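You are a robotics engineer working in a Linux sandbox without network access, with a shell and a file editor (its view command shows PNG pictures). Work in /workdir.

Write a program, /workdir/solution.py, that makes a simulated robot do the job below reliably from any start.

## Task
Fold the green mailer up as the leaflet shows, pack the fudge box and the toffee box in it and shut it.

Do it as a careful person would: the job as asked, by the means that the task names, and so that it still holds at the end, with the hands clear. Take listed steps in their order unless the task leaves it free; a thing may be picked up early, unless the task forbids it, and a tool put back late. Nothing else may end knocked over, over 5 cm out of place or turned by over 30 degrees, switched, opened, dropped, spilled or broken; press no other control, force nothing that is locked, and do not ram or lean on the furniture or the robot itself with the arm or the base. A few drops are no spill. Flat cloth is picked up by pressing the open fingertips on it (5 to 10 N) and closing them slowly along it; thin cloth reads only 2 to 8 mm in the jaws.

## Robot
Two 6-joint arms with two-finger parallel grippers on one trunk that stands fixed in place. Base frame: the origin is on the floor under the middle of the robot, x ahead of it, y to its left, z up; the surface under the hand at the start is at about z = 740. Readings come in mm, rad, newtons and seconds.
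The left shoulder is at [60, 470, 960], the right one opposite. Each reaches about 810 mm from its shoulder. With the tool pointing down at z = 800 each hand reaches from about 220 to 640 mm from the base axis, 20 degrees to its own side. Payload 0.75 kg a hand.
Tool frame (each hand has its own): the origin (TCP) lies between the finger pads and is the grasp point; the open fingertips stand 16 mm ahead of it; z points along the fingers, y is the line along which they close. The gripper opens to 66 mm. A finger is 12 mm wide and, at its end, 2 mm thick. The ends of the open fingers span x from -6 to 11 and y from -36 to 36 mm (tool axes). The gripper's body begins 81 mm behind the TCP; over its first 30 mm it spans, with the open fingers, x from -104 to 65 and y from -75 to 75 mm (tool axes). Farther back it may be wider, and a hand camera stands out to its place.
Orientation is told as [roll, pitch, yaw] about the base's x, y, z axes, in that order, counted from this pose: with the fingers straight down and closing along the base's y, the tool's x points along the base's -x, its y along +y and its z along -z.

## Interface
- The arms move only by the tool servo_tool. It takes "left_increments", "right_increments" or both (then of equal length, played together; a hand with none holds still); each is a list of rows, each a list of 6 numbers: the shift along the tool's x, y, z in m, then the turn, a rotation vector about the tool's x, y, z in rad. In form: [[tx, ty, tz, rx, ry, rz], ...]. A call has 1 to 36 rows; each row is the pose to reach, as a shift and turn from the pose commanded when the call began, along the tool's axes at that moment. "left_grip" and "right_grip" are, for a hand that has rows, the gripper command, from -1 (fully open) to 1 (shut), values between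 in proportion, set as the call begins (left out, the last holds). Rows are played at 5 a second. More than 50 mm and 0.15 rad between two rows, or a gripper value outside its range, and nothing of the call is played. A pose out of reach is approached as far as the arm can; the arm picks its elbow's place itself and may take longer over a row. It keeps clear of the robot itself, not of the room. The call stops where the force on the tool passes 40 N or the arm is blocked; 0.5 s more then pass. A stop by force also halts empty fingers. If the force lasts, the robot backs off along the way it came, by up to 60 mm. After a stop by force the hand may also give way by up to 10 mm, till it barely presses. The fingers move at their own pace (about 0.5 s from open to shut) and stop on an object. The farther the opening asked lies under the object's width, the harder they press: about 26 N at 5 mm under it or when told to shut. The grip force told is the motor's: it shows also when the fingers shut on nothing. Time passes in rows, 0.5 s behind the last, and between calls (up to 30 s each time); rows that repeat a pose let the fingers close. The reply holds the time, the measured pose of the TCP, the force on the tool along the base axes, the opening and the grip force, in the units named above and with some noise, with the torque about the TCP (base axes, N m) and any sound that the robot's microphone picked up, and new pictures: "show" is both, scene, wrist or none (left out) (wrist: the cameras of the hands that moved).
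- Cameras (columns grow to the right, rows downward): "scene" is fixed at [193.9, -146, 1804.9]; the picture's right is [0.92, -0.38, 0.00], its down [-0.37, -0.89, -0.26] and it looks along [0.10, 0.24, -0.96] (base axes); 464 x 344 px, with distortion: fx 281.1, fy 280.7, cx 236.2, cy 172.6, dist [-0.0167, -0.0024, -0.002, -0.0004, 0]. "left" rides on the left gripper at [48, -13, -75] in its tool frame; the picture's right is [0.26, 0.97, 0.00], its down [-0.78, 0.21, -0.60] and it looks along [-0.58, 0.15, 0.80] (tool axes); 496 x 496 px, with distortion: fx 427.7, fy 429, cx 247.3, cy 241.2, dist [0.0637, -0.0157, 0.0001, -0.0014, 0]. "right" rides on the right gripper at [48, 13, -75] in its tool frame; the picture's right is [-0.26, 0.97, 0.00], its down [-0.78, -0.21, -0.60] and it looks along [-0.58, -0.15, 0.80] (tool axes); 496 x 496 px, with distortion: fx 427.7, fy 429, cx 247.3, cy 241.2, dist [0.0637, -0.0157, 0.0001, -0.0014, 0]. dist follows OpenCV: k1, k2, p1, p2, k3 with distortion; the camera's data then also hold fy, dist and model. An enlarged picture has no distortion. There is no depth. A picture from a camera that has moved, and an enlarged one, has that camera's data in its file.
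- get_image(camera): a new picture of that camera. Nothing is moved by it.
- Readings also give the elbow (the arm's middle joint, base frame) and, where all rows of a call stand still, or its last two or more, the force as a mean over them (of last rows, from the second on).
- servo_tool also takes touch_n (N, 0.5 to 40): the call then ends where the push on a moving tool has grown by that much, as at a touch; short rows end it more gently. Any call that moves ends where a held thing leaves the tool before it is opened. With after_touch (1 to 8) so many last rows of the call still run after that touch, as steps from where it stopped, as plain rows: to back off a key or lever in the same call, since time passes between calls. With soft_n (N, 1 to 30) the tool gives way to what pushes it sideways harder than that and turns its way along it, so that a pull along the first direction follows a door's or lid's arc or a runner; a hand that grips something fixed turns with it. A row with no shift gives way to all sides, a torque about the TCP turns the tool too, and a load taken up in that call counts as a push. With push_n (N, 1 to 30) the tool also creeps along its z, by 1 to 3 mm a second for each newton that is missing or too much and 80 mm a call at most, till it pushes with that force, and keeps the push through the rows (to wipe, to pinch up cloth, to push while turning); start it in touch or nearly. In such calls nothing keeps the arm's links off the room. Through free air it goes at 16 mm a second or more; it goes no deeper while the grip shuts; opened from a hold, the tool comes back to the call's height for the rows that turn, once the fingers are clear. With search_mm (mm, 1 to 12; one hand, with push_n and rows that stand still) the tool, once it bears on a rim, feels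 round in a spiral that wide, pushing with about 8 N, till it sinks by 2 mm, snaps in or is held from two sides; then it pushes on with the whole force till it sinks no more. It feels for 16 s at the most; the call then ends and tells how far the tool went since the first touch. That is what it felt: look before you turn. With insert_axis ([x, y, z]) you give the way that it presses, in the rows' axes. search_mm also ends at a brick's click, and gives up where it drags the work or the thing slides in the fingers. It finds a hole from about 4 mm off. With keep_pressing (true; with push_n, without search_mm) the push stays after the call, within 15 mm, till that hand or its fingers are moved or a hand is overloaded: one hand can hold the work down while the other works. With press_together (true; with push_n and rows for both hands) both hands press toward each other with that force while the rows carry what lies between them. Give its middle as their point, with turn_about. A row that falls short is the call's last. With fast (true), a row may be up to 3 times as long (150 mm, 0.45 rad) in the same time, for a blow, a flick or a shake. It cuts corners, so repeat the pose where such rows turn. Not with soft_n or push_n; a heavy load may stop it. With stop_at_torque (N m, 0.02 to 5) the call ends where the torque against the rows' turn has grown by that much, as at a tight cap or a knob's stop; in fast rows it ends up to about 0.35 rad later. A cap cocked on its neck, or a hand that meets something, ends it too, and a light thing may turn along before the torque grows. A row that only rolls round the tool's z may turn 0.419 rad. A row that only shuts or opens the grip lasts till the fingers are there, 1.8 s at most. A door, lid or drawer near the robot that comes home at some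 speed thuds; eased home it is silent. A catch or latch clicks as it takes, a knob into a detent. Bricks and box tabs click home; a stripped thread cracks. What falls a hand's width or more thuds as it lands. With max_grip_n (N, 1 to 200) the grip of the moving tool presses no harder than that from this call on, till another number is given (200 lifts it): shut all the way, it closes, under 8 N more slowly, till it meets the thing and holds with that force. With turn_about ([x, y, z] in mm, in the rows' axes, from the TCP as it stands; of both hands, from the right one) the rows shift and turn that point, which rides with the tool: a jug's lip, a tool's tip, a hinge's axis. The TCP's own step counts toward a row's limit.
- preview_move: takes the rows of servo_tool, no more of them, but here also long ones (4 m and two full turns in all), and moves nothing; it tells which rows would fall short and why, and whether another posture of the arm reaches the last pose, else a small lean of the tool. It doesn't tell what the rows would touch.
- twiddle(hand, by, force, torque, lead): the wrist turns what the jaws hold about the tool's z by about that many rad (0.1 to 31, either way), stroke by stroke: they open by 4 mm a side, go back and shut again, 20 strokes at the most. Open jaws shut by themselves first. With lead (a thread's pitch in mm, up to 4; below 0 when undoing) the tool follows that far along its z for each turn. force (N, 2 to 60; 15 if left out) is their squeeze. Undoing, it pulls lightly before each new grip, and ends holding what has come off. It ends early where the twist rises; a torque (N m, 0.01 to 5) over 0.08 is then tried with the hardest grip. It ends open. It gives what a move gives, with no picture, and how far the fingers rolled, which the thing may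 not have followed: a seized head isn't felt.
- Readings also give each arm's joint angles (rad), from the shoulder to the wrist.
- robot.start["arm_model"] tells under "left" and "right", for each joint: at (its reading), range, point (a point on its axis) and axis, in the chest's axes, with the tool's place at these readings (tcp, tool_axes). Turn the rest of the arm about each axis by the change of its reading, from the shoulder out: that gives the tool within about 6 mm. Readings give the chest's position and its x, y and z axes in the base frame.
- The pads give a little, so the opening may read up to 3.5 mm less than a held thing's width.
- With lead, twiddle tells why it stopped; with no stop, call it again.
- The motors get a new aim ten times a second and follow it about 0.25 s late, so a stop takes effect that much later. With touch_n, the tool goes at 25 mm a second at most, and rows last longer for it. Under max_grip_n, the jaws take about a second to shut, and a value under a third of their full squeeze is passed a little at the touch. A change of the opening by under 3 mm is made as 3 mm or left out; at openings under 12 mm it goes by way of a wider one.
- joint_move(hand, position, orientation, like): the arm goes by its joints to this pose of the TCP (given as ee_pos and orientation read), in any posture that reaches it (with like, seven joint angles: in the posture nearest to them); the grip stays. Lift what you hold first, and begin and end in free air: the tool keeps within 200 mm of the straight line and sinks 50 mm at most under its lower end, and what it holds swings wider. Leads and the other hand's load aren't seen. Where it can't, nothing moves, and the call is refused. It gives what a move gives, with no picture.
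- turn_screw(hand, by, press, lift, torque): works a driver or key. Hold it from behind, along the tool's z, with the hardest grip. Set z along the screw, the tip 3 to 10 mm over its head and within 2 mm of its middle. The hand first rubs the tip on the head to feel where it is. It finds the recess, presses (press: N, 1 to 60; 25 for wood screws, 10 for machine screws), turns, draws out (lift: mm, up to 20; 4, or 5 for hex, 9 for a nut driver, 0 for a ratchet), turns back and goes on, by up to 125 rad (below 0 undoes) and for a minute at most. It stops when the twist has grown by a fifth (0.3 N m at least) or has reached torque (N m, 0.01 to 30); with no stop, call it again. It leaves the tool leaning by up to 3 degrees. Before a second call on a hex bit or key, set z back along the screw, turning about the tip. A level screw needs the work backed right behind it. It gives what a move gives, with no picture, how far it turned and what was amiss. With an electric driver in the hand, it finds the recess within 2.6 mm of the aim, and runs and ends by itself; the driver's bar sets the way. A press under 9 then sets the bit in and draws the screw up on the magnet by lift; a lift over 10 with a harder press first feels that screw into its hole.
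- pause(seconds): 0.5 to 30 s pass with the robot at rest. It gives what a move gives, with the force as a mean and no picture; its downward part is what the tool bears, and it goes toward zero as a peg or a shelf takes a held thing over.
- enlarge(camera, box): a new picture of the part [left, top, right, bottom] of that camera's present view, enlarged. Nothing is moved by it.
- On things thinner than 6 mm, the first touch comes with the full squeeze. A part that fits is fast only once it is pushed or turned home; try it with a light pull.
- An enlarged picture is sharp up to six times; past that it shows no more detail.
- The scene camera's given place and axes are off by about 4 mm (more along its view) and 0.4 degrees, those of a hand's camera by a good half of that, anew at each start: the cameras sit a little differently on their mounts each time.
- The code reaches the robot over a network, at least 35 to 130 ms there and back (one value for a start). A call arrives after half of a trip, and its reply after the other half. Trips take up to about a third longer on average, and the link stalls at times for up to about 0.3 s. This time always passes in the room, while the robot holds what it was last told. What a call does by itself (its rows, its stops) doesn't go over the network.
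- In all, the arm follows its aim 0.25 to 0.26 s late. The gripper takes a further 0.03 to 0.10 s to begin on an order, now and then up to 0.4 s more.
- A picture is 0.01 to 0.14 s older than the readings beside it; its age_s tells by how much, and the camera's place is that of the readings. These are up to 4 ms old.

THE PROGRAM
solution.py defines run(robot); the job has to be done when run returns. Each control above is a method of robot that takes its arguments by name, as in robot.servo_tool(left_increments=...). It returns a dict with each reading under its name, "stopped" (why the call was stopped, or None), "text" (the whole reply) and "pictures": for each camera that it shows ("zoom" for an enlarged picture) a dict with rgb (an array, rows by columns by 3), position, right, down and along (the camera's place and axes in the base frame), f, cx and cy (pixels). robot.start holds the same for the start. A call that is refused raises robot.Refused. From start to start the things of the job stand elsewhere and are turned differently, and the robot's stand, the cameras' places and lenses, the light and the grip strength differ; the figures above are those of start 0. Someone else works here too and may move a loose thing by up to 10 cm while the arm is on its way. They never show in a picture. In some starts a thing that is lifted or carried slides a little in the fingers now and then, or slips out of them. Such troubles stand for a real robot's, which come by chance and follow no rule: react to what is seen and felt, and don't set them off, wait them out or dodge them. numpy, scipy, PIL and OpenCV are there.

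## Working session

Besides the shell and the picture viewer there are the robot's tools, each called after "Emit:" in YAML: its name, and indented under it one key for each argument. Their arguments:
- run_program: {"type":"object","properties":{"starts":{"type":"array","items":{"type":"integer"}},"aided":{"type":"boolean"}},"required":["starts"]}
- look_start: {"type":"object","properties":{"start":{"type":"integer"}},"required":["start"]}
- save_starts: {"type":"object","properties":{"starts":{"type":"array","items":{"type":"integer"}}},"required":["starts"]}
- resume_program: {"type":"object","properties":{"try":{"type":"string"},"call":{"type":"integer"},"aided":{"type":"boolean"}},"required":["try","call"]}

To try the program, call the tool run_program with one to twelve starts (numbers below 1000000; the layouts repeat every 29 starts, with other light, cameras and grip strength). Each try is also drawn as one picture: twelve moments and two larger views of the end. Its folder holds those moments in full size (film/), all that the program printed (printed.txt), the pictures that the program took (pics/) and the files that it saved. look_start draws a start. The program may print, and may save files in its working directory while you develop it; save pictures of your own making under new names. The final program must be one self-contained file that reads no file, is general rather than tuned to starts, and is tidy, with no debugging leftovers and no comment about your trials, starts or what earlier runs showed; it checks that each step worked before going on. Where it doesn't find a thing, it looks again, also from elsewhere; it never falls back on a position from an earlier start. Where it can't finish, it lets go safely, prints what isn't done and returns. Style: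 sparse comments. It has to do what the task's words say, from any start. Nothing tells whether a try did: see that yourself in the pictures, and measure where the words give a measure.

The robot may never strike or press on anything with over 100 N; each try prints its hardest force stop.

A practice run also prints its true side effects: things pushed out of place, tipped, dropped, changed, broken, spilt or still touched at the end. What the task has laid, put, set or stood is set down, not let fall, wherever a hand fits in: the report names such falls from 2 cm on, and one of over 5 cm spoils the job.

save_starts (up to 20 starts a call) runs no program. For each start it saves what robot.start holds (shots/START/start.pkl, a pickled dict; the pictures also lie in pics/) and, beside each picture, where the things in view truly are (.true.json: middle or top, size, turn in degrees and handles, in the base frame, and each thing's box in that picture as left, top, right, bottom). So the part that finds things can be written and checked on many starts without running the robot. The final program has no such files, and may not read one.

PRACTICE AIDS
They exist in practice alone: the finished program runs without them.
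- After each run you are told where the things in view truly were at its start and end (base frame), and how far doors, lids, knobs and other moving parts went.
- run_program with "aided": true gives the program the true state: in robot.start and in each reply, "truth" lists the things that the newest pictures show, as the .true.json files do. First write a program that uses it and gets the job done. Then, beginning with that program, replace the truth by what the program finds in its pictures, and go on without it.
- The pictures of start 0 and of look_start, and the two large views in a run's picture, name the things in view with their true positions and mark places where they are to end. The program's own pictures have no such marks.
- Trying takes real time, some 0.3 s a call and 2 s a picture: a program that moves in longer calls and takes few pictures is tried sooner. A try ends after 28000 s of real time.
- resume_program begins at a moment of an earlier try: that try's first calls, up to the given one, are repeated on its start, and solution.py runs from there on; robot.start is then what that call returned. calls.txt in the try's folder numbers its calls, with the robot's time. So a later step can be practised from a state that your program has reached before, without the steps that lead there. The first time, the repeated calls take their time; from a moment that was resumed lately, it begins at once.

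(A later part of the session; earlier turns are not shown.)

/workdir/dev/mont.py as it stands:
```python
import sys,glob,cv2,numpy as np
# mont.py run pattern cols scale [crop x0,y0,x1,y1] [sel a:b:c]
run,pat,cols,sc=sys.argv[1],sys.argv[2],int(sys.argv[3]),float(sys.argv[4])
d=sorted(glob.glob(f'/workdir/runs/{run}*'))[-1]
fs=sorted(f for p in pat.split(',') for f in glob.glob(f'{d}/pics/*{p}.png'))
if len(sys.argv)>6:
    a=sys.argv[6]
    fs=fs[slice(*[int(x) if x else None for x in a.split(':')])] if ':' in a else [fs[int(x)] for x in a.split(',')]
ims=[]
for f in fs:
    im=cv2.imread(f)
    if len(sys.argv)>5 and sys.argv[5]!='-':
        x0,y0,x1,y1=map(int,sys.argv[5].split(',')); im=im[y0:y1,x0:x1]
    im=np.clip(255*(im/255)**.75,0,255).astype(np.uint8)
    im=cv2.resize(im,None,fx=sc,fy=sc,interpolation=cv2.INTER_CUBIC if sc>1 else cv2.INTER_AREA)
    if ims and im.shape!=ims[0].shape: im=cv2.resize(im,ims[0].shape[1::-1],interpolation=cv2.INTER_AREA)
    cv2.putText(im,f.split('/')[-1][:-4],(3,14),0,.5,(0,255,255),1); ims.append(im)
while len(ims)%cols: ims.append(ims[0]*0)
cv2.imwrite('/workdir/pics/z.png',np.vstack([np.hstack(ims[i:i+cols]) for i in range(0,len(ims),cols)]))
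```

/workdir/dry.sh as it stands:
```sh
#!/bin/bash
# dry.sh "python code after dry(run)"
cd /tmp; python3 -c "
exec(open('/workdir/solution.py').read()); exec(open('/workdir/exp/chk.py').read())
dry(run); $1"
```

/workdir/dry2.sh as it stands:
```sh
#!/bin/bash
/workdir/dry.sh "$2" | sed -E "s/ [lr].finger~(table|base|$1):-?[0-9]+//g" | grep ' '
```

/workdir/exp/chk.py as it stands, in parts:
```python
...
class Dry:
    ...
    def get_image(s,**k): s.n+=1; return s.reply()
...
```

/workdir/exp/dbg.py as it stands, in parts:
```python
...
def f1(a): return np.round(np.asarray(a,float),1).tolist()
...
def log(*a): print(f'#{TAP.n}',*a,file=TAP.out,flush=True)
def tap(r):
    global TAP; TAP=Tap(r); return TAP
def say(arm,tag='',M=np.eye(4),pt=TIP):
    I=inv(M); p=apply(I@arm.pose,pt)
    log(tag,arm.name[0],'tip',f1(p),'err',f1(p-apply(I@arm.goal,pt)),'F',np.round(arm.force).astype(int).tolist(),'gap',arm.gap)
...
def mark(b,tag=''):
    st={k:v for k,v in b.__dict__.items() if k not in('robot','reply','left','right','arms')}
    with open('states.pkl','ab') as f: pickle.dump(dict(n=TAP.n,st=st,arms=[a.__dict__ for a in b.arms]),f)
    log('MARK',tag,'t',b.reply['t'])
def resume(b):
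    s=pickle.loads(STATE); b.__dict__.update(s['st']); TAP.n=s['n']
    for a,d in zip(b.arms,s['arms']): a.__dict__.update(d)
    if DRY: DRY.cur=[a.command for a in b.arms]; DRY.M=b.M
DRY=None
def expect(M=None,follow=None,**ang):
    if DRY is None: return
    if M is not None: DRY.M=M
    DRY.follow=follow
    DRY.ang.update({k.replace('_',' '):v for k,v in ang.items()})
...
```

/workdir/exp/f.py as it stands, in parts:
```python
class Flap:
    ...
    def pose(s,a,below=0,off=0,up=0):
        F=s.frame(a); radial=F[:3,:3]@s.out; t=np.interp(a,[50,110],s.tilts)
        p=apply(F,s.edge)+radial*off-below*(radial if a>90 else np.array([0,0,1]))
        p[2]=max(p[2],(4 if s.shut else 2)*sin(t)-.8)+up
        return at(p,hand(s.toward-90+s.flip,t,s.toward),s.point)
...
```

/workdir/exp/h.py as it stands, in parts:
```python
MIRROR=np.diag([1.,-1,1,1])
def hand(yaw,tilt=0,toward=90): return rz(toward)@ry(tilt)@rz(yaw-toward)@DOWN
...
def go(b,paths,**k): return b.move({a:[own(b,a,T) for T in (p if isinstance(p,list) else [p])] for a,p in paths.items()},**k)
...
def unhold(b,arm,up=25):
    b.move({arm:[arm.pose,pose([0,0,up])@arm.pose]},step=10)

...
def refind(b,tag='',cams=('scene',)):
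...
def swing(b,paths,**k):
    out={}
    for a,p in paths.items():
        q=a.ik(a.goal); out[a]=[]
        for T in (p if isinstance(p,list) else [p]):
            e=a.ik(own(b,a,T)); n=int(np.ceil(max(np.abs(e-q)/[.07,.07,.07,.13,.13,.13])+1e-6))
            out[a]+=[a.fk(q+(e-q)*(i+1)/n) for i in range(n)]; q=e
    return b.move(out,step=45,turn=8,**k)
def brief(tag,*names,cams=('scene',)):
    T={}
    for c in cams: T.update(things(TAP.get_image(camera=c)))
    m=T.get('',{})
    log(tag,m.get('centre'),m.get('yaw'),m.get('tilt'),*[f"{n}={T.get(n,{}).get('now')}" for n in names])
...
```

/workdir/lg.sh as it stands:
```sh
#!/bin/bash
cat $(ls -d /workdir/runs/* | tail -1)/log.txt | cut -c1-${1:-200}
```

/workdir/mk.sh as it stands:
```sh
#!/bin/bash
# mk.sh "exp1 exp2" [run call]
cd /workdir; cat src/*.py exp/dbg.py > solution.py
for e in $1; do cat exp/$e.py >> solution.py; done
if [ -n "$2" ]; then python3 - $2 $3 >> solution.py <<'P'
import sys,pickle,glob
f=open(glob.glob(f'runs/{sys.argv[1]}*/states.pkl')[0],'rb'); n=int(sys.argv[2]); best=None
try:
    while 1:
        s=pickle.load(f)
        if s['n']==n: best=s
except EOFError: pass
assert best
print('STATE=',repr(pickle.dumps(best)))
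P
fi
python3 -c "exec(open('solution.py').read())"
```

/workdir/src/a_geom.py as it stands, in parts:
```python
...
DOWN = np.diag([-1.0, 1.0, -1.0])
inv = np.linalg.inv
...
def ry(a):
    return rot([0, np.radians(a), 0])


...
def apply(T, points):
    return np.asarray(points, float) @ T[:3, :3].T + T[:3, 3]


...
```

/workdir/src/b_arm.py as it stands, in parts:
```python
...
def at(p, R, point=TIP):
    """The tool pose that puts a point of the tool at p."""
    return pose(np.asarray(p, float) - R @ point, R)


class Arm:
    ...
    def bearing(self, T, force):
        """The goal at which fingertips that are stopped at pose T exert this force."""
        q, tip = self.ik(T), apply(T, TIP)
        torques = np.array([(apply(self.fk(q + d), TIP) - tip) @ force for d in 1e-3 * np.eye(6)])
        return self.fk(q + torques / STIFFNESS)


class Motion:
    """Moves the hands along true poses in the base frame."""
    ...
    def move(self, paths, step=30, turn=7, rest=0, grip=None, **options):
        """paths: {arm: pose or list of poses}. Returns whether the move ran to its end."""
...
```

Emit:
resume_program:
  try: "040_start16"
  call: 250
  aided: true

```text
start 16: the program ran to its end; ended at 412 s after 28 calls; force stops 0; side effects: xmas box is still touched; xmas box right inner is still touched; picture: runs/042_start16/film.png
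truly, at the start (base frame, mm): green mailer middle [292.0, -4.0, 741.0], turned -86.0 degrees; fudge box middle [381.0, 320.0, 751.0], turned -11.0 degrees; green mailer inside top [296.0, -3.0, 743.0], turned -86.0 degrees; toffee box middle [325.0, -384.0, 750.0], turned -127.0 degrees; green mailer left outer wall middle [283.0, 139.0, 741.0], turned to 0.0 degrees (shut 90.0, open 0.0); green mailer left back ear middle [383.0, 137.0, 741.0], turned to 0.0 degrees (shut 90.0, open 0.0); green mailer left wall top middle [280.0, 177.0, 741.0], turned to 0.0 degrees (shut 90.0, open 0.0); green mailer left inner wall middle [278.0, 214.0, 741.0], turned to 0.0 degrees (shut 90.0, open 0.0); green mailer left front ear middle [184.0, 125.0, 741.0], turned to -0.0 degrees (shut 90.0, open 0.0); green mailer back wall middle [392.0, 3.0, 741.0], turned to -0.0 degrees (shut 90.0, open 0.0); green mailer left lid wing middle [485.0, 131.0, 741.0], turned to 0.0 degrees (shut 90.0, open 0.0); green mailer right wall top middle [303.0, -184.0, 741.0], turned to 0.0 degrees (shut 90.0, open 0.0); green mailer right outer wall middle [300.0, -146.0, 741.0], turned to 0.0 degrees (shut 90.0, open 0.0); green mailer right inner wall middle [305.0, -221.0, 741.0], turned to 0.0 degrees (shut 90.0, open 0.0); green mailer right back ear middle [399.0, -132.0, 741.0], turned to 0.0 degrees (shut 90.0, open 0.0); green mailer right front ear middle [200.0, -145.0, 741.0], turned to -0.0 degrees (shut 90.0, open 0.0)
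truly, at the end (base frame, mm): green mailer middle [401.0, 8.0, 741.0], turned -92.0 degrees; fudge box middle [381.0, 320.0, 751.0], turned -11.0 degrees; green mailer inside top [405.0, 8.0, 743.0], turned -92.0 degrees; toffee box middle [325.0, -384.0, 750.0], turned -127.0 degrees; green mailer right front ear middle [357.0, -96.0, 778.0], turned to 89.6 degrees (shut 90.0, open 0.0); green mailer right outer wall middle [397.0, -100.0, 776.0], turned to 89.9 degrees (shut 90.0, open 0.0); green mailer right inner wall middle [398.0, -93.0, 779.0], turned to 109.4 degrees (shut 90.0, open 0.0); green mailer right wall top middle [397.0, -97.0, 812.0], turned to 69.3 degrees (shut 90.0, open 0.0); green mailer left front ear middle [364.0, 115.0, 778.0], turned to 88.1 degrees (shut 90.0, open 0.0); green mailer left back ear middle [444.0, 114.0, 778.0], turned to 86.1 degrees (shut 90.0, open 0.0); green mailer front wall middle [330.0, 10.0, 776.0], turned to 83.9 degrees (shut 90.0, open 0.0); green mailer back wall middle [471.0, 6.0, 776.0], turned to 83.7 degrees (shut 90.0, open 0.0); green mailer left outer wall middle [405.0, 151.0, 742.0], turned to 0.0 degrees (shut 90.0, open 0.0); green mailer right lid wing middle [477.0, -117.0, 876.0], turned to 0.1 degrees (shut 90.0, open 0.0); green mailer lid middle [481.0, 6.0, 875.0], turned to 0.7 degrees (shut 90.0, open 0.0); green mailer left lid wing middle [480.0, 129.0, 876.0], turned to 10.5 degrees (shut 90.0, open 0.0)
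truly, parts that move: green mailer left outer wall turns from 90 (shut) to 0 (open) degrees: 0 at the start, 0 to 0 on the way, 0 at the end; green mailer left back ear turns from 90 (shut) to 0 (open) degrees: 0 at the start, 0 to 86.1 on the way, 86.1 at the end; green mailer left wall top turns from 90 (shut) to 0 (open) degrees: 0 at the start, 0 to 0 on the way, 0 at the end; green mailer left inner wall turns from 90 (shut) to 0 (open) degrees: 0 at the start, 0 to 0 on the way, 0 at the end; green mailer left front ear turns from 90 (shut) to 0 (open) degrees: -0 at the start, -0 to 88.2 on the way, 88.1 at the end; green mailer back wall turns from 90 (shut) to 0 (open) degrees: -0 at the start, -0 to 83.7 on the way, 83.7 at the end; green mailer left lid wing turns from 90 (shut) to 0 (open) degrees: 0 at the start, 0 to 10.5 on the way, 10.5 at the end; green mailer right wall top turns from 90 (shut) to 0 (open) degrees: 0 at the start, 0 to 71.2 on the way, 69.3 at the end
```

```bash
cd /workdir && ./lg.sh 220 | sed 's/right //g; s/ wall//g'
```

```text
#251 holds l tip [-4.9, 46.1, 2.3] err [8.2, -9.4, 18.7] F [8, -11, 14] gap 0.0
#252 up r tip [-29.7, -102.3, 30.9] err [-1.7, 3.0, 0.9] F [7, 10, -7] gap 17.4
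#254  [400.0, 7.0, 741.0] -92.0 0 outer=89.6 top=67.2 inner=106.6 back=83.6 front=83.9
#255 pinch r tip [-30.9, -102.6, 31.7] err [-2.9, 2.7, 1.7] F [4, 10, -2] gap 8.4
#257  [400.0, 6.0, 741.0] -92.0 0 outer=90.0 top=68.8 inner=111.2 back=83.6 front=83.9
#258 24 r tip [-30.3, -102.2, 31.5] err [-2.3, 3.1, 7.5] F [-6, -2, 18] gap 8.4
#260  [400.0, 7.0, 741.0] -92.0 0 outer=90.2 top=68.6 inner=111.3 back=83.6 front=83.9
#261 18 r tip [-28.4, -101.0, 31.1] err [-0.4, 4.3, 13.1] F [-11, -11, 22] gap 8.5
#263  [400.0, 8.0, 741.0] -92.0 0 outer=90.4 top=68.9 inner=111.1 back=83.6 front=83.9
#264 12 r tip [-27.5, -100.8, 29.8] err [0.5, 4.5, 17.8] F [-11, -8, 26] gap 8.5
#266  [401.0, 8.0, 741.0] -92.0 0 outer=90.3 top=69.4 inner=110.6 back=83.6 front=83.9
#267 6 r tip [-26.0, -100.5, 26.2] err [2.0, 4.8, 20.2] F [-14, -16, 27] gap 8.8
#269  [401.0, 8.0, 741.0] -92.0 0 outer=90.4 top=70.0 inner=110.0 back=83.6 front=83.9
#270 0 r tip [-23.9, -100.8, 21.4] err [4.1, 4.5, 21.4] F [-7, -8, 28] gap 8.8
#272  [401.0, 8.0, 741.0] -92.0 0 outer=90.3 top=70.6 inner=109.5 back=83.6 front=83.9
#273 relax r tip [-23.8, -100.7, 20.7] err [0.1, 0.1, -0.7] F [-1, 1, 11] gap 8.5
#275  [401.0, 8.0, 741.0] -92.0 0 outer=90.0 top=71.2 inner=108.8 back=83.6 front=83.9
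#275 MARK  t 410.7
#276 open r tip [-26.7, -104.7, 16.5] err [1.3, 0.6, 1.5] F [-4, -6, 2] gap 26.6
#278  [401.0, 8.0, 741.0] -92.0 0 outer=89.9 top=69.3 inner=109.4 back=83.7 front=83.9
```

```bash
cd /workdir && cat > exp/x17.py <<'E'
def run(robot):
    b=Motion(tap(robot)); L,R=b.arms; resume(b); expect(back=83,front=84,left_back_ear=86,left_front_ear=87,right_back_ear=89,right_front_ear=89,right_top=70,right_inner=110,right_outer=90)
    n='right'; seen=[f'{n} outer wall',f'{n} wall top',f'{n} inner wall']
    def see(tag): say(R,tag,b.M); brief('',*seen,'back wall','front wall',cams=('scene',n))
    def S(z,v=103.5): return at([-28,v,z],DOWN@ry(-12))
    go(b,{R:S(18)},grip=0,rest=2,max_grip_n=200); see('open')
    go(b,{R:S(18)@pose([0,0,-85])}); see('up'); refind(b,'',('scene','left','right'))
    TAP.enlarge(camera='left',box=[100,0,400,250])
    def P(z): return at([-10,104,z],hand(90,10,180))
    swing(b,{R:at([-20,160,130],hand(90,10,180))},grip=1); go(b,{R:[P(100),P(78)]}); go(b,{R:P(71)},step=4); see('touch'); T=R.pose
    for f in (8,14,20):
        b.move({R:R.bearing(T,[0,0,-f])},rest=2); see(f)
    b.move({R:[T,pose([0,0,30])@T]}); see('off'); mark(b)
E
./mk.sh "h f x17" 042 275; ./dry2.sh 'R(inner|top|outer)' | cut -c1-220
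```

```text
16 r.finger~Rfront ear:1
19 r.finger~Rfront ear:1
22 r.finger~Rfront ear:1
time 13.5 calls 27
```

Emit:
resume_program:
  try: "042_start16"
  call: 275
  aided: true

```text
start 16: the program ran to its end; ended at 426 s after 27 calls; force stops 0; side effects: xmas box is still touched; picture: runs/043_start16/film.png
truly, at the start (base frame, mm): green mailer middle [292.0, -4.0, 741.0], turned -86.0 degrees; fudge box middle [381.0, 320.0, 751.0], turned -11.0 degrees; green mailer inside top [296.0, -3.0, 743.0], turned -86.0 degrees; toffee box middle [325.0, -384.0, 750.0], turned -127.0 degrees; green mailer left outer wall middle [283.0, 139.0, 741.0], turned to 0.0 degrees (shut 90.0, open 0.0); green mailer left back ear middle [383.0, 137.0, 741.0], turned to 0.0 degrees (shut 90.0, open 0.0); green mailer left wall top middle [280.0, 177.0, 741.0], turned to 0.0 degrees (shut 90.0, open 0.0); green mailer left inner wall middle [278.0, 214.0, 741.0], turned to 0.0 degrees (shut 90.0, open 0.0); green mailer left front ear middle [184.0, 125.0, 741.0], turned to -0.0 degrees (shut 90.0, open 0.0); green mailer back wall middle [392.0, 3.0, 741.0], turned to -0.0 degrees (shut 90.0, open 0.0); green mailer left lid wing middle [485.0, 131.0, 741.0], turned to 0.0 degrees (shut 90.0, open 0.0); green mailer right wall top middle [303.0, -184.0, 741.0], turned to 0.0 degrees (shut 90.0, open 0.0); green mailer right outer wall middle [300.0, -146.0, 741.0], turned to 0.0 degrees (shut 90.0, open 0.0); green mailer right inner wall middle [305.0, -221.0, 741.0], turned to 0.0 degrees (shut 90.0, open 0.0); green mailer right back ear middle [399.0, -132.0, 741.0], turned to 0.0 degrees (shut 90.0, open 0.0); green mailer right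 front ear middle [200.0, -145.0, 741.0], turned to -0.0 degrees (shut 90.0, open 0.0)
truly, at the end (base frame, mm): green mailer middle [401.0, 8.0, 741.0], turned -92.0 degrees; fudge box middle [381.0, 320.0, 751.0], turned -11.0 degrees; toffee box middle [325.0, -384.0, 750.0], turned -127.0 degrees; green mailer right inner wall middle [397.0, -110.0, 814.0], turned to 65.6 degrees (shut 90.0, open 0.0); green mailer left front ear middle [364.0, 115.0, 777.0], turned to 88.1 degrees (shut 90.0, open 0.0); green mailer left back ear middle [444.0, 114.0, 778.0], turned to 86.1 degrees (shut 90.0, open 0.0); green mailer front wall middle [331.0, 10.0, 776.0], turned to 84.6 degrees (shut 90.0, open 0.0); green mailer right wall top middle [396.0, -143.0, 799.0], turned to 42.4 degrees (shut 90.0, open 0.0); green mailer right front ear middle [358.0, -97.0, 777.0], turned to 86.6 degrees (shut 90.0, open 0.0); green mailer back wall middle [471.0, 6.0, 776.0], turned to 83.9 degrees (shut 90.0, open 0.0); green mailer right lid wing middle [477.0, -117.0, 876.0], turned to 0.1 degrees (shut 90.0, open 0.0); green mailer left outer wall middle [405.0, 151.0, 742.0], turned to 0.0 degrees (shut 90.0, open 0.0); green mailer right outer wall middle [397.0, -121.0, 769.0], turned to 51.6 degrees (shut 90.0, open 0.0); green mailer right back ear middle [438.0, -101.0, 778.0], turned to 83.8 degrees (shut 90.0, open 0.0); green mailer lid middle [480.0, 6.0, 875.0], turned to 0.7 degrees (shut 90.0, open 0.0); green mailer left lid wing middle [479.0, 129.0, 876.0], turned to 10.5 degrees (shut 90.0, open 0.0)
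truly, parts that move: green mailer left outer wall turns from 90 (shut) to 0 (open) degrees: 0 at the start, 0 to 0 on the way, 0 at the end; green mailer left back ear turns from 90 (shut) to 0 (open) degrees: 0 at the start, 0 to 86.1 on the way, 86.1 at the end; green mailer left wall top turns from 90 (shut) to 0 (open) degrees: 0 at the start, 0 to 0 on the way, 0 at the end; green mailer left inner wall turns from 90 (shut) to 0 (open) degrees: 0 at the start, 0 to 0 on the way, -0 at the end; green mailer left front ear turns from 90 (shut) to 0 (open) degrees: -0 at the start, -0 to 88.2 on the way, 88.1 at the end; green mailer back wall turns from 90 (shut) to 0 (open) degrees: -0 at the start, -0 to 84.4 on the way, 83.9 at the end; green mailer left lid wing turns from 90 (shut) to 0 (open) degrees: 0 at the start, 0 to 10.5 on the way, 10.5 at the end; green mailer right wall top turns from 90 (shut) to 0 (open) degrees: 0 at the start, 0 to 71.2 on the way, 42.4 at the end
```

```bash
cd /workdir && ./lg.sh 220 | sed 's/right //g; s/ wall//g'; ls runs/043*/pics | grep -v json | tr '\n' ' '
```

```text
#276 open r tip [-28.3, -103.3, 19.0] err [-0.3, 0.2, 1.0] F [-4, -5, 2] gap 32.5
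#278  [401.0, 8.0, 741.0] -92.0 0 outer=89.9 top=69.3 inner=109.5 back=83.7 front=83.9
#279 up r tip [-45.3, -103.9, 105.1] err [0.4, -0.4, 3.9] F [2, 1, -5] gap 32.5
#281  [401.0, 8.0, 741.0] -92.0 0 outer=51.6 top=42.3 inner=65.6 back=83.6 front=83.9
#284  ([401.0, 8.0, 741.0], -2.0, 0) F 84 B 84 lid 1 tk - |L fe 88 be 86 w 0,-,- wg 10 |R fe 87 be - w 52,42,66 wg 0
#284    M [400.5, 8.2] -1.8
#288 touch r tip [-10.1, -100.9, 73.8] err [-0.1, 3.1, 2.8] F [3, 0, 6] gap 0.0
#290  [401.0, 8.0, 741.0] -92.0 0 outer=52.4 top=45.9 inner=70.5 back=83.6 front=83.9
#291 8 r tip [-10.0, -100.3, 73.3] err [3.7, 5.0, 9.3] F [7, 7, 13] gap 0.0
#293  [401.0, 8.0, 741.0] -92.0 0 outer=None top=None inner=71.0 back=83.8 front=83.9
#294 14 r tip [-9.8, -100.6, 73.6] err [6.7, 8.2, 16.8] F [5, 2, 16] gap 0.0
#296  [401.0, 8.0, 741.0] -92.0 0 outer=None top=None inner=71.9 back=84.0 front=84.2
#297 20 r tip [-9.8, -101.3, 72.9] err [9.4, 11.0, 23.2] F [11, 9, 23] gap 0.0
#299  [401.0, 8.0, 741.0] -92.0 0 outer=None top=None inner=74.8 back=84.4 front=84.5
#300 off r tip [-11.9, -99.3, 106.4] err [-1.8, 1.6, 2.6] F [0, -1, -4] gap 0.0
#302  [401.0, 8.0, 741.0] -92.0 0 outer=51.6 top=42.4 inner=65.6 back=83.9 front=84.6
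#302 MARK  t 426.1
328_right.png 330_scene.png 331_right.png 333_scene.png 334_right.png 335_scene.png 336_left.png 337_right.png 338_zoom.png 342_scene.png 343_right.png 345_scene.png 346_right.png 348_scene.png 349_right.png 351_scene.png 352_right.png 354_scene.png 355_right.png 
```

```bash
cd /workdir && python3 dev/mont.py 043 328_right,331_right,336_left 3 1; ls runs/043*/film
```

```text
00_400s.png
01_412s.png
02_413s.png
03_413s.png
04_413s.png
05_421s.png
06_422s.png
07_424s.png
08_425s.png
09_425s.png
10_426s.png
11_426s.png
```

View /workdir/pics/z.png

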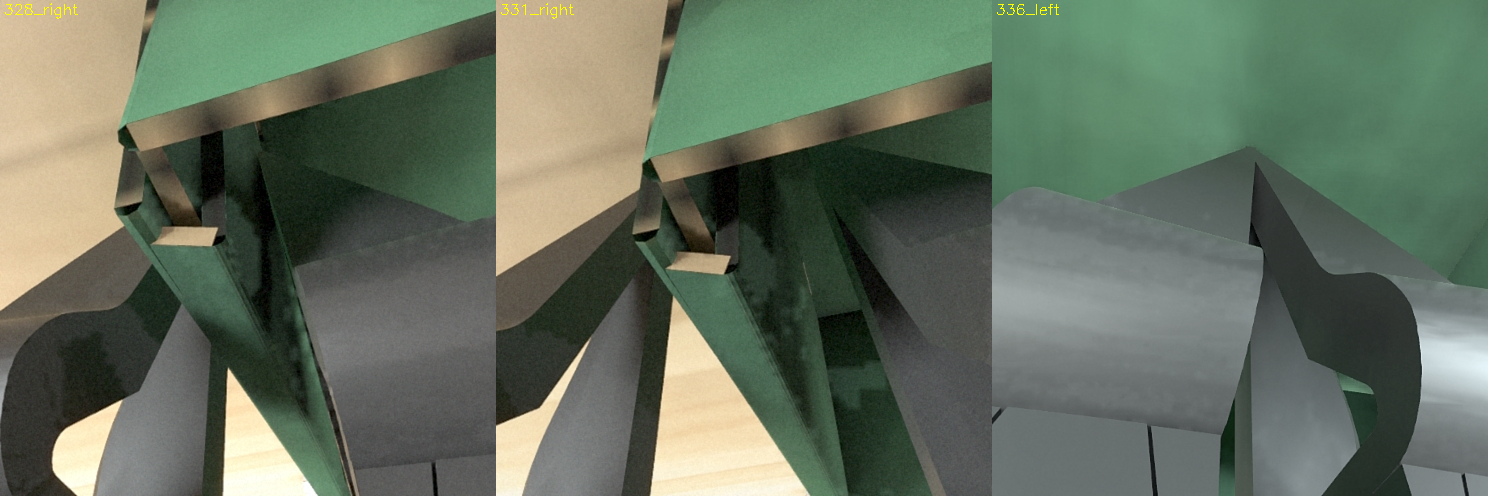

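```bash
cd /workdir && cat > exp/x17.py <<'E'
def run(robot):
    b=Motion(tap(robot)); L,R=b.arms; resume(b); expect(back=83,front=84,left_back_ear=86,left_front_ear=87,right_back_ear=89,right_front_ear=89,right_top=70,right_inner=110,right_outer=90)
    n='right'; seen=[f'{n} outer wall',f'{n} wall top',f'{n} inner wall']
    def see(tag): say(R,tag,b.M); brief('',*seen,'back wall','front wall',cams=(n,))
    def S(z,v=101.5): return at([-28,v,z],DOWN@ry(-12))
    go(b,{R:S(18)},grip=-.3,rest=2,max_grip_n=200); see('open')
    for t in (2,5,10): TAP.pause(seconds=t); see(t)
    for d in (8,16,26,40,60,85): go(b,{R:S(18)@pose([0,0,-d])}); see(d)
    mark(b)
E
./mk.sh "h f x17" 042 275
```

```text
(no output)
```

Emit:
resume_program:
  try: "042_start16"
  call: 275
  aided: true

```text
start 16: the program ran to its end; ended at 436 s after 20 calls; force stops 0; side effects: xmas box is still touched; picture: runs/044_start16/film.png
truly, at the start (base frame, mm): green mailer middle [292.0, -4.0, 741.0], turned -86.0 degrees; fudge box middle [381.0, 320.0, 751.0], turned -11.0 degrees; green mailer inside top [296.0, -3.0, 743.0], turned -86.0 degrees; toffee box middle [325.0, -384.0, 750.0], turned -127.0 degrees; green mailer left outer wall middle [283.0, 139.0, 741.0], turned to 0.0 degrees (shut 90.0, open 0.0); green mailer left back ear middle [383.0, 137.0, 741.0], turned to 0.0 degrees (shut 90.0, open 0.0); green mailer left wall top middle [280.0, 177.0, 741.0], turned to 0.0 degrees (shut 90.0, open 0.0); green mailer left inner wall middle [278.0, 214.0, 741.0], turned to 0.0 degrees (shut 90.0, open 0.0); green mailer left front ear middle [184.0, 125.0, 741.0], turned to -0.0 degrees (shut 90.0, open 0.0); green mailer back wall middle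 [392.0, 3.0, 741.0], turned to -0.0 degrees (shut 90.0, open 0.0); green mailer left lid wing middle [485.0, 131.0, 741.0], turned to 0.0 degrees (shut 90.0, open 0.0); green mailer right wall top middle [303.0, -184.0, 741.0], turned to 0.0 degrees (shut 90.0, open 0.0); green mailer right outer wall middle [300.0, -146.0, 741.0], turned to 0.0 degrees (shut 90.0, open 0.0); green mailer right inner wall middle [305.0, -221.0, 741.0], turned to 0.0 degrees (shut 90.0, open 0.0); green mailer right back ear middle [399.0, -132.0, 741.0], turned to 0.0 degrees (shut 90.0, open 0.0); green mailer right front ear middle [200.0, -145.0, 741.0], turned to -0.0 degrees (shut 90.0, open 0.0)
truly, at the end (base frame, mm): green mailer middle [400.0, 8.0, 741.0], turned -92.0 degrees; fudge box middle [381.0, 320.0, 751.0], turned -11.0 degrees; green mailer inside top [404.0, 8.0, 743.0], turned -92.0 degrees; toffee box middle [325.0, -384.0, 750.0], turned -127.0 degrees; green mailer right inner wall middle [397.0, -110.0, 813.0], turned to 65.6 degrees (shut 90.0, open 0.0); green mailer left front ear middle [364.0, 115.0, 778.0], turned to 88.1 degrees (shut 90.0, open 0.0); green mailer left back ear middle [444.0, 114.0, 778.0], turned to 86.1 degrees (shut 90.0, open 0.0); green mailer front wall middle [330.0, 10.0, 776.0], turned to 83.9 degrees (shut 90.0, open 0.0); green mailer right front ear middle [357.0, -97.0, 778.0], turned to 87.2 degrees (shut 90.0, open 0.0); green mailer right wall top middle [396.0, -142.0, 799.0], turned to 43.8 degrees (shut 90.0, open 0.0); green mailer back wall middle [471.0, 6.0, 776.0], turned to 83.6 degrees (shut 90.0, open 0.0); green mailer left outer wall middle [405.0, 151.0, 742.0], turned to 0.0 degrees (shut 90.0,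 open 0.0); green mailer right outer wall middle [397.0, -121.0, 769.0], turned to 51.6 degrees (shut 90.0, open 0.0); green mailer right lid wing middle [477.0, -117.0, 876.0], turned to 0.1 degrees (shut 90.0, open 0.0); green mailer lid middle [481.0, 6.0, 875.0], turned to 0.8 degrees (shut 90.0, open 0.0); green mailer left lid wing middle [480.0, 129.0, 876.0], turned to 10.5 degrees (shut 90.0, open 0.0)
truly, parts that move: green mailer left outer wall turns from 90 (shut) to 0 (open) degrees: 0 at the start, 0 to 0 on the way, 0 at the end; green mailer left back ear turns from 90 (shut) to 0 (open) degrees: 0 at the start, 0 to 86.1 on the way, 86.1 at the end; green mailer left wall top turns from 90 (shut) to 0 (open) degrees: 0 at the start, 0 to 0 on the way, 0 at the end; green mailer left inner wall turns from 90 (shut) to 0 (open) degrees: 0 at the start, 0 to 0 on the way, 0 at the end; green mailer left front ear turns from 90 (shut) to 0 (open) degrees: -0 at the start, -0 to 88.1 on the way, 88.1 at the end; green mailer back wall turns from 90 (shut) to 0 (open) degrees: -0 at the start, -0 to 83.7 on the way, 83.6 at the end; green mailer left lid wing turns from 90 (shut) to 0 (open) degrees: 0 at the start, 0 to 10.5 on the way, 10.5 at the end; green mailer right wall top turns from 90 (shut) to 0 (open) degrees: 0 at the start, 0 to 71.2 on the way, 43.8 at the end
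```

```bash
cd /workdir && ./lg.sh 220 | sed 's/right //g; s/ wall//g'
```

```text
#276 open r tip [-28.3, -102.1, 18.7] err [-0.3, -0.6, 0.7] F [-5, -8, 2] gap 42.4
#277  [401.0, 8.0, 741.0] -92.0 0 outer=89.9 top=69.3 inner=109.5 back=83.7 front=83.9
#278 2 r tip [-28.3, -102.1, 18.7] err [-0.3, -0.6, 0.7] F [-5, -8, 2] gap 42.4
#279  [401.0, 8.0, 741.0] -92.0 0 outer=88.9 top=62.0 inner=100.3 back=83.6 front=83.9
#280 5 r tip [-28.3, -102.1, 18.7] err [-0.3, -0.6, 0.7] F [-5, -8, 2] gap 42.4
#281  [401.0, 8.0, 741.0] -92.0 0 outer=88.9 top=62.0 inner=99.5 back=83.6 front=83.9
#282 10 r tip [-28.3, -102.1, 18.7] err [-0.3, -0.6, 0.7] F [-5, -8, 2] gap 42.4
#283  [401.0, 8.0, 741.0] -92.0 0 outer=88.9 top=62.0 inner=99.1 back=83.6 front=83.9
#284 8 r tip [-28.1, -98.0, 30.7] err [1.5, 3.5, 4.9] F [2, 4, -5] gap 42.8
#285  [401.0, 8.0, 741.0] -92.0 0 outer=88.4 top=59.4 inner=94.8 back=83.6 front=83.9
#286 16 r tip [-31.0, -99.4, 37.9] err [0.4, 2.1, 4.2] F [5, 8, -4] gap 42.8
#287  [401.0, 8.0, 741.0] -92.0 0 outer=88.2 top=58.3 inner=93.8 back=83.6 front=83.9
#288 26 r tip [-33.8, -99.0, 46.7] err [-0.4, 2.5, 3.2] F [6, 9, -5] gap 42.8
#289  [401.0, 8.0, 741.0] -92.0 0 outer=87.5 top=56.9 inner=87.5 back=83.6 front=83.9
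#290 40 r tip [-36.6, -99.7, 59.5] err [-0.2, 1.8, 2.3] F [6, 9, -3] gap 42.6
#291  [401.0, 8.0, 741.0] -92.0 0 outer=84.5 top=51.2 inner=76.1 back=83.6 front=83.9
#292 60 r tip [-41.2, -100.6, 79.6] err [-0.7, 0.9, 3.0] F [2, 2, -3] gap 42.4
#293  [401.0, 8.0, 741.0] -92.0 0 outer=59.5 top=44.5 inner=66.2 back=83.6 front=83.9
#294 85 r tip [-46.2, -100.0, 101.6] err [-0.5, 1.5, 0.5] F [0, -1, -5] gap 42.4
#295  [400.0, 8.0, 741.0] -92.0 0 outer=51.6 top=43.8 inner=65.6 back=83.6 front=83.9
#295 MARK  t 435.9
```

```bash
cd /workdir && cat >> exp/dbg.py <<'E'
def zoom(b,cam,P,half=25):
    if DRY: return
    p=TAP.get_image(camera=cam)['pictures'][cam]; C=pose(p['position'],np.stack([p['right'],p['down'],p['along']],1))
    if cam!='scene':
        a=getattr(b,cam); C=a.pose@inv(a.reading)@C@a.mount
    q=apply(inv(C)@b.M,P); x,y=p['cx']+p['f']*q[0]/q[2],p['cy']+p['f']*q[1]/q[2]; h=max(20,half*p['f']/q[2]); H,W=p['rgb'].shape[:2]
    log('zoom',f1([x,y,h])); x,y=np.clip(x,h,W-h),np.clip(y,h,H-h)
    TAP.enlarge(camera=cam,box=[int(x-h),int(y-h),int(x+h),int(y+h)])
E
cat > exp/x17.py <<'E'
def run(robot):
    b=Motion(tap(robot)); L,R=b.arms; resume(b); expect(back=83,front=84,left_back_ear=86,left_front_ear=87,right_back_ear=89,right_front_ear=89,right_top=70,right_inner=110,right_outer=90)
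    n='right'; seen=[f'{n} outer wall',f'{n} wall top',f'{n} inner wall']
    def see(tag): say(R,tag,b.M); brief('',*seen,'back wall','front wall',cams=(n,))
    unhold(b,L,120); swing(b,{L:[at([0,140,150],hand(90,10,90)),at([10,140,150],hand(-90,40,90))]},grip=-1); go(b,{L:at([15,0,85],hand(-90,48,90))})
    zoom(b,'left',[35,-101,5],30); see('pinch')
    go(b,{R:inv(MIRROR@inv(b.M)@R.goal@MIRROR)*0+MIRROR@inv(b.M)@R.goal@MIRROR},grip=1,rest=4,max_grip_n=200); zoom(b,'left',[35,-101,5],30); see('hard')
    b.move({R:R.goal},grip=-.3,rest=2); TAP.pause(seconds=3); zoom(b,'left',[35,-101,5],30); see('open')
E
./mk.sh "h f x17" 042 275; ./dry2.sh 'R(inner|top|outer)' | cut -c1-220
```

```text
1 l.rail~front:11
3 l.rail~lid:0 l.rail~tuck:3 l.rail~Lwing:0 l.finger~lid:3
5 r.finger~Rfront ear:0
time 15.299999999999999 calls 9
```

```bash
cd /workdir; ls; ls src exp dev
```

```text
dev
dry.sh
dry2.sh
exp
lg.sh
mk.sh
pics
runs
shots
solution.py
src
start0
dev:
a1.py
a2.py
a3.py
a4.py
a5.py
a6.py
a7.py
base.py
cam.py
e1.py
e10.py
e2.py
e3.py
e4.py
e5.py
e6.py
e7.py
e8.py
e9.py
flat.py
kin.py
mont.py
mot.py
ortho11.npy

exp:
cal0.py
chk.py
dbg.py
f.py
flat0.py
h.py
opt.py
plot.py
x1.py
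x10.py
x11.py
x12.py
x13.py
x14.py
x15.py
x16.py
x17.py
x2.py
x3.py
x4.py
x5.py
x6.py
x7.py
x8.py
x9.py

src:
a_geom.py
b_arm.py
c_model.py
```

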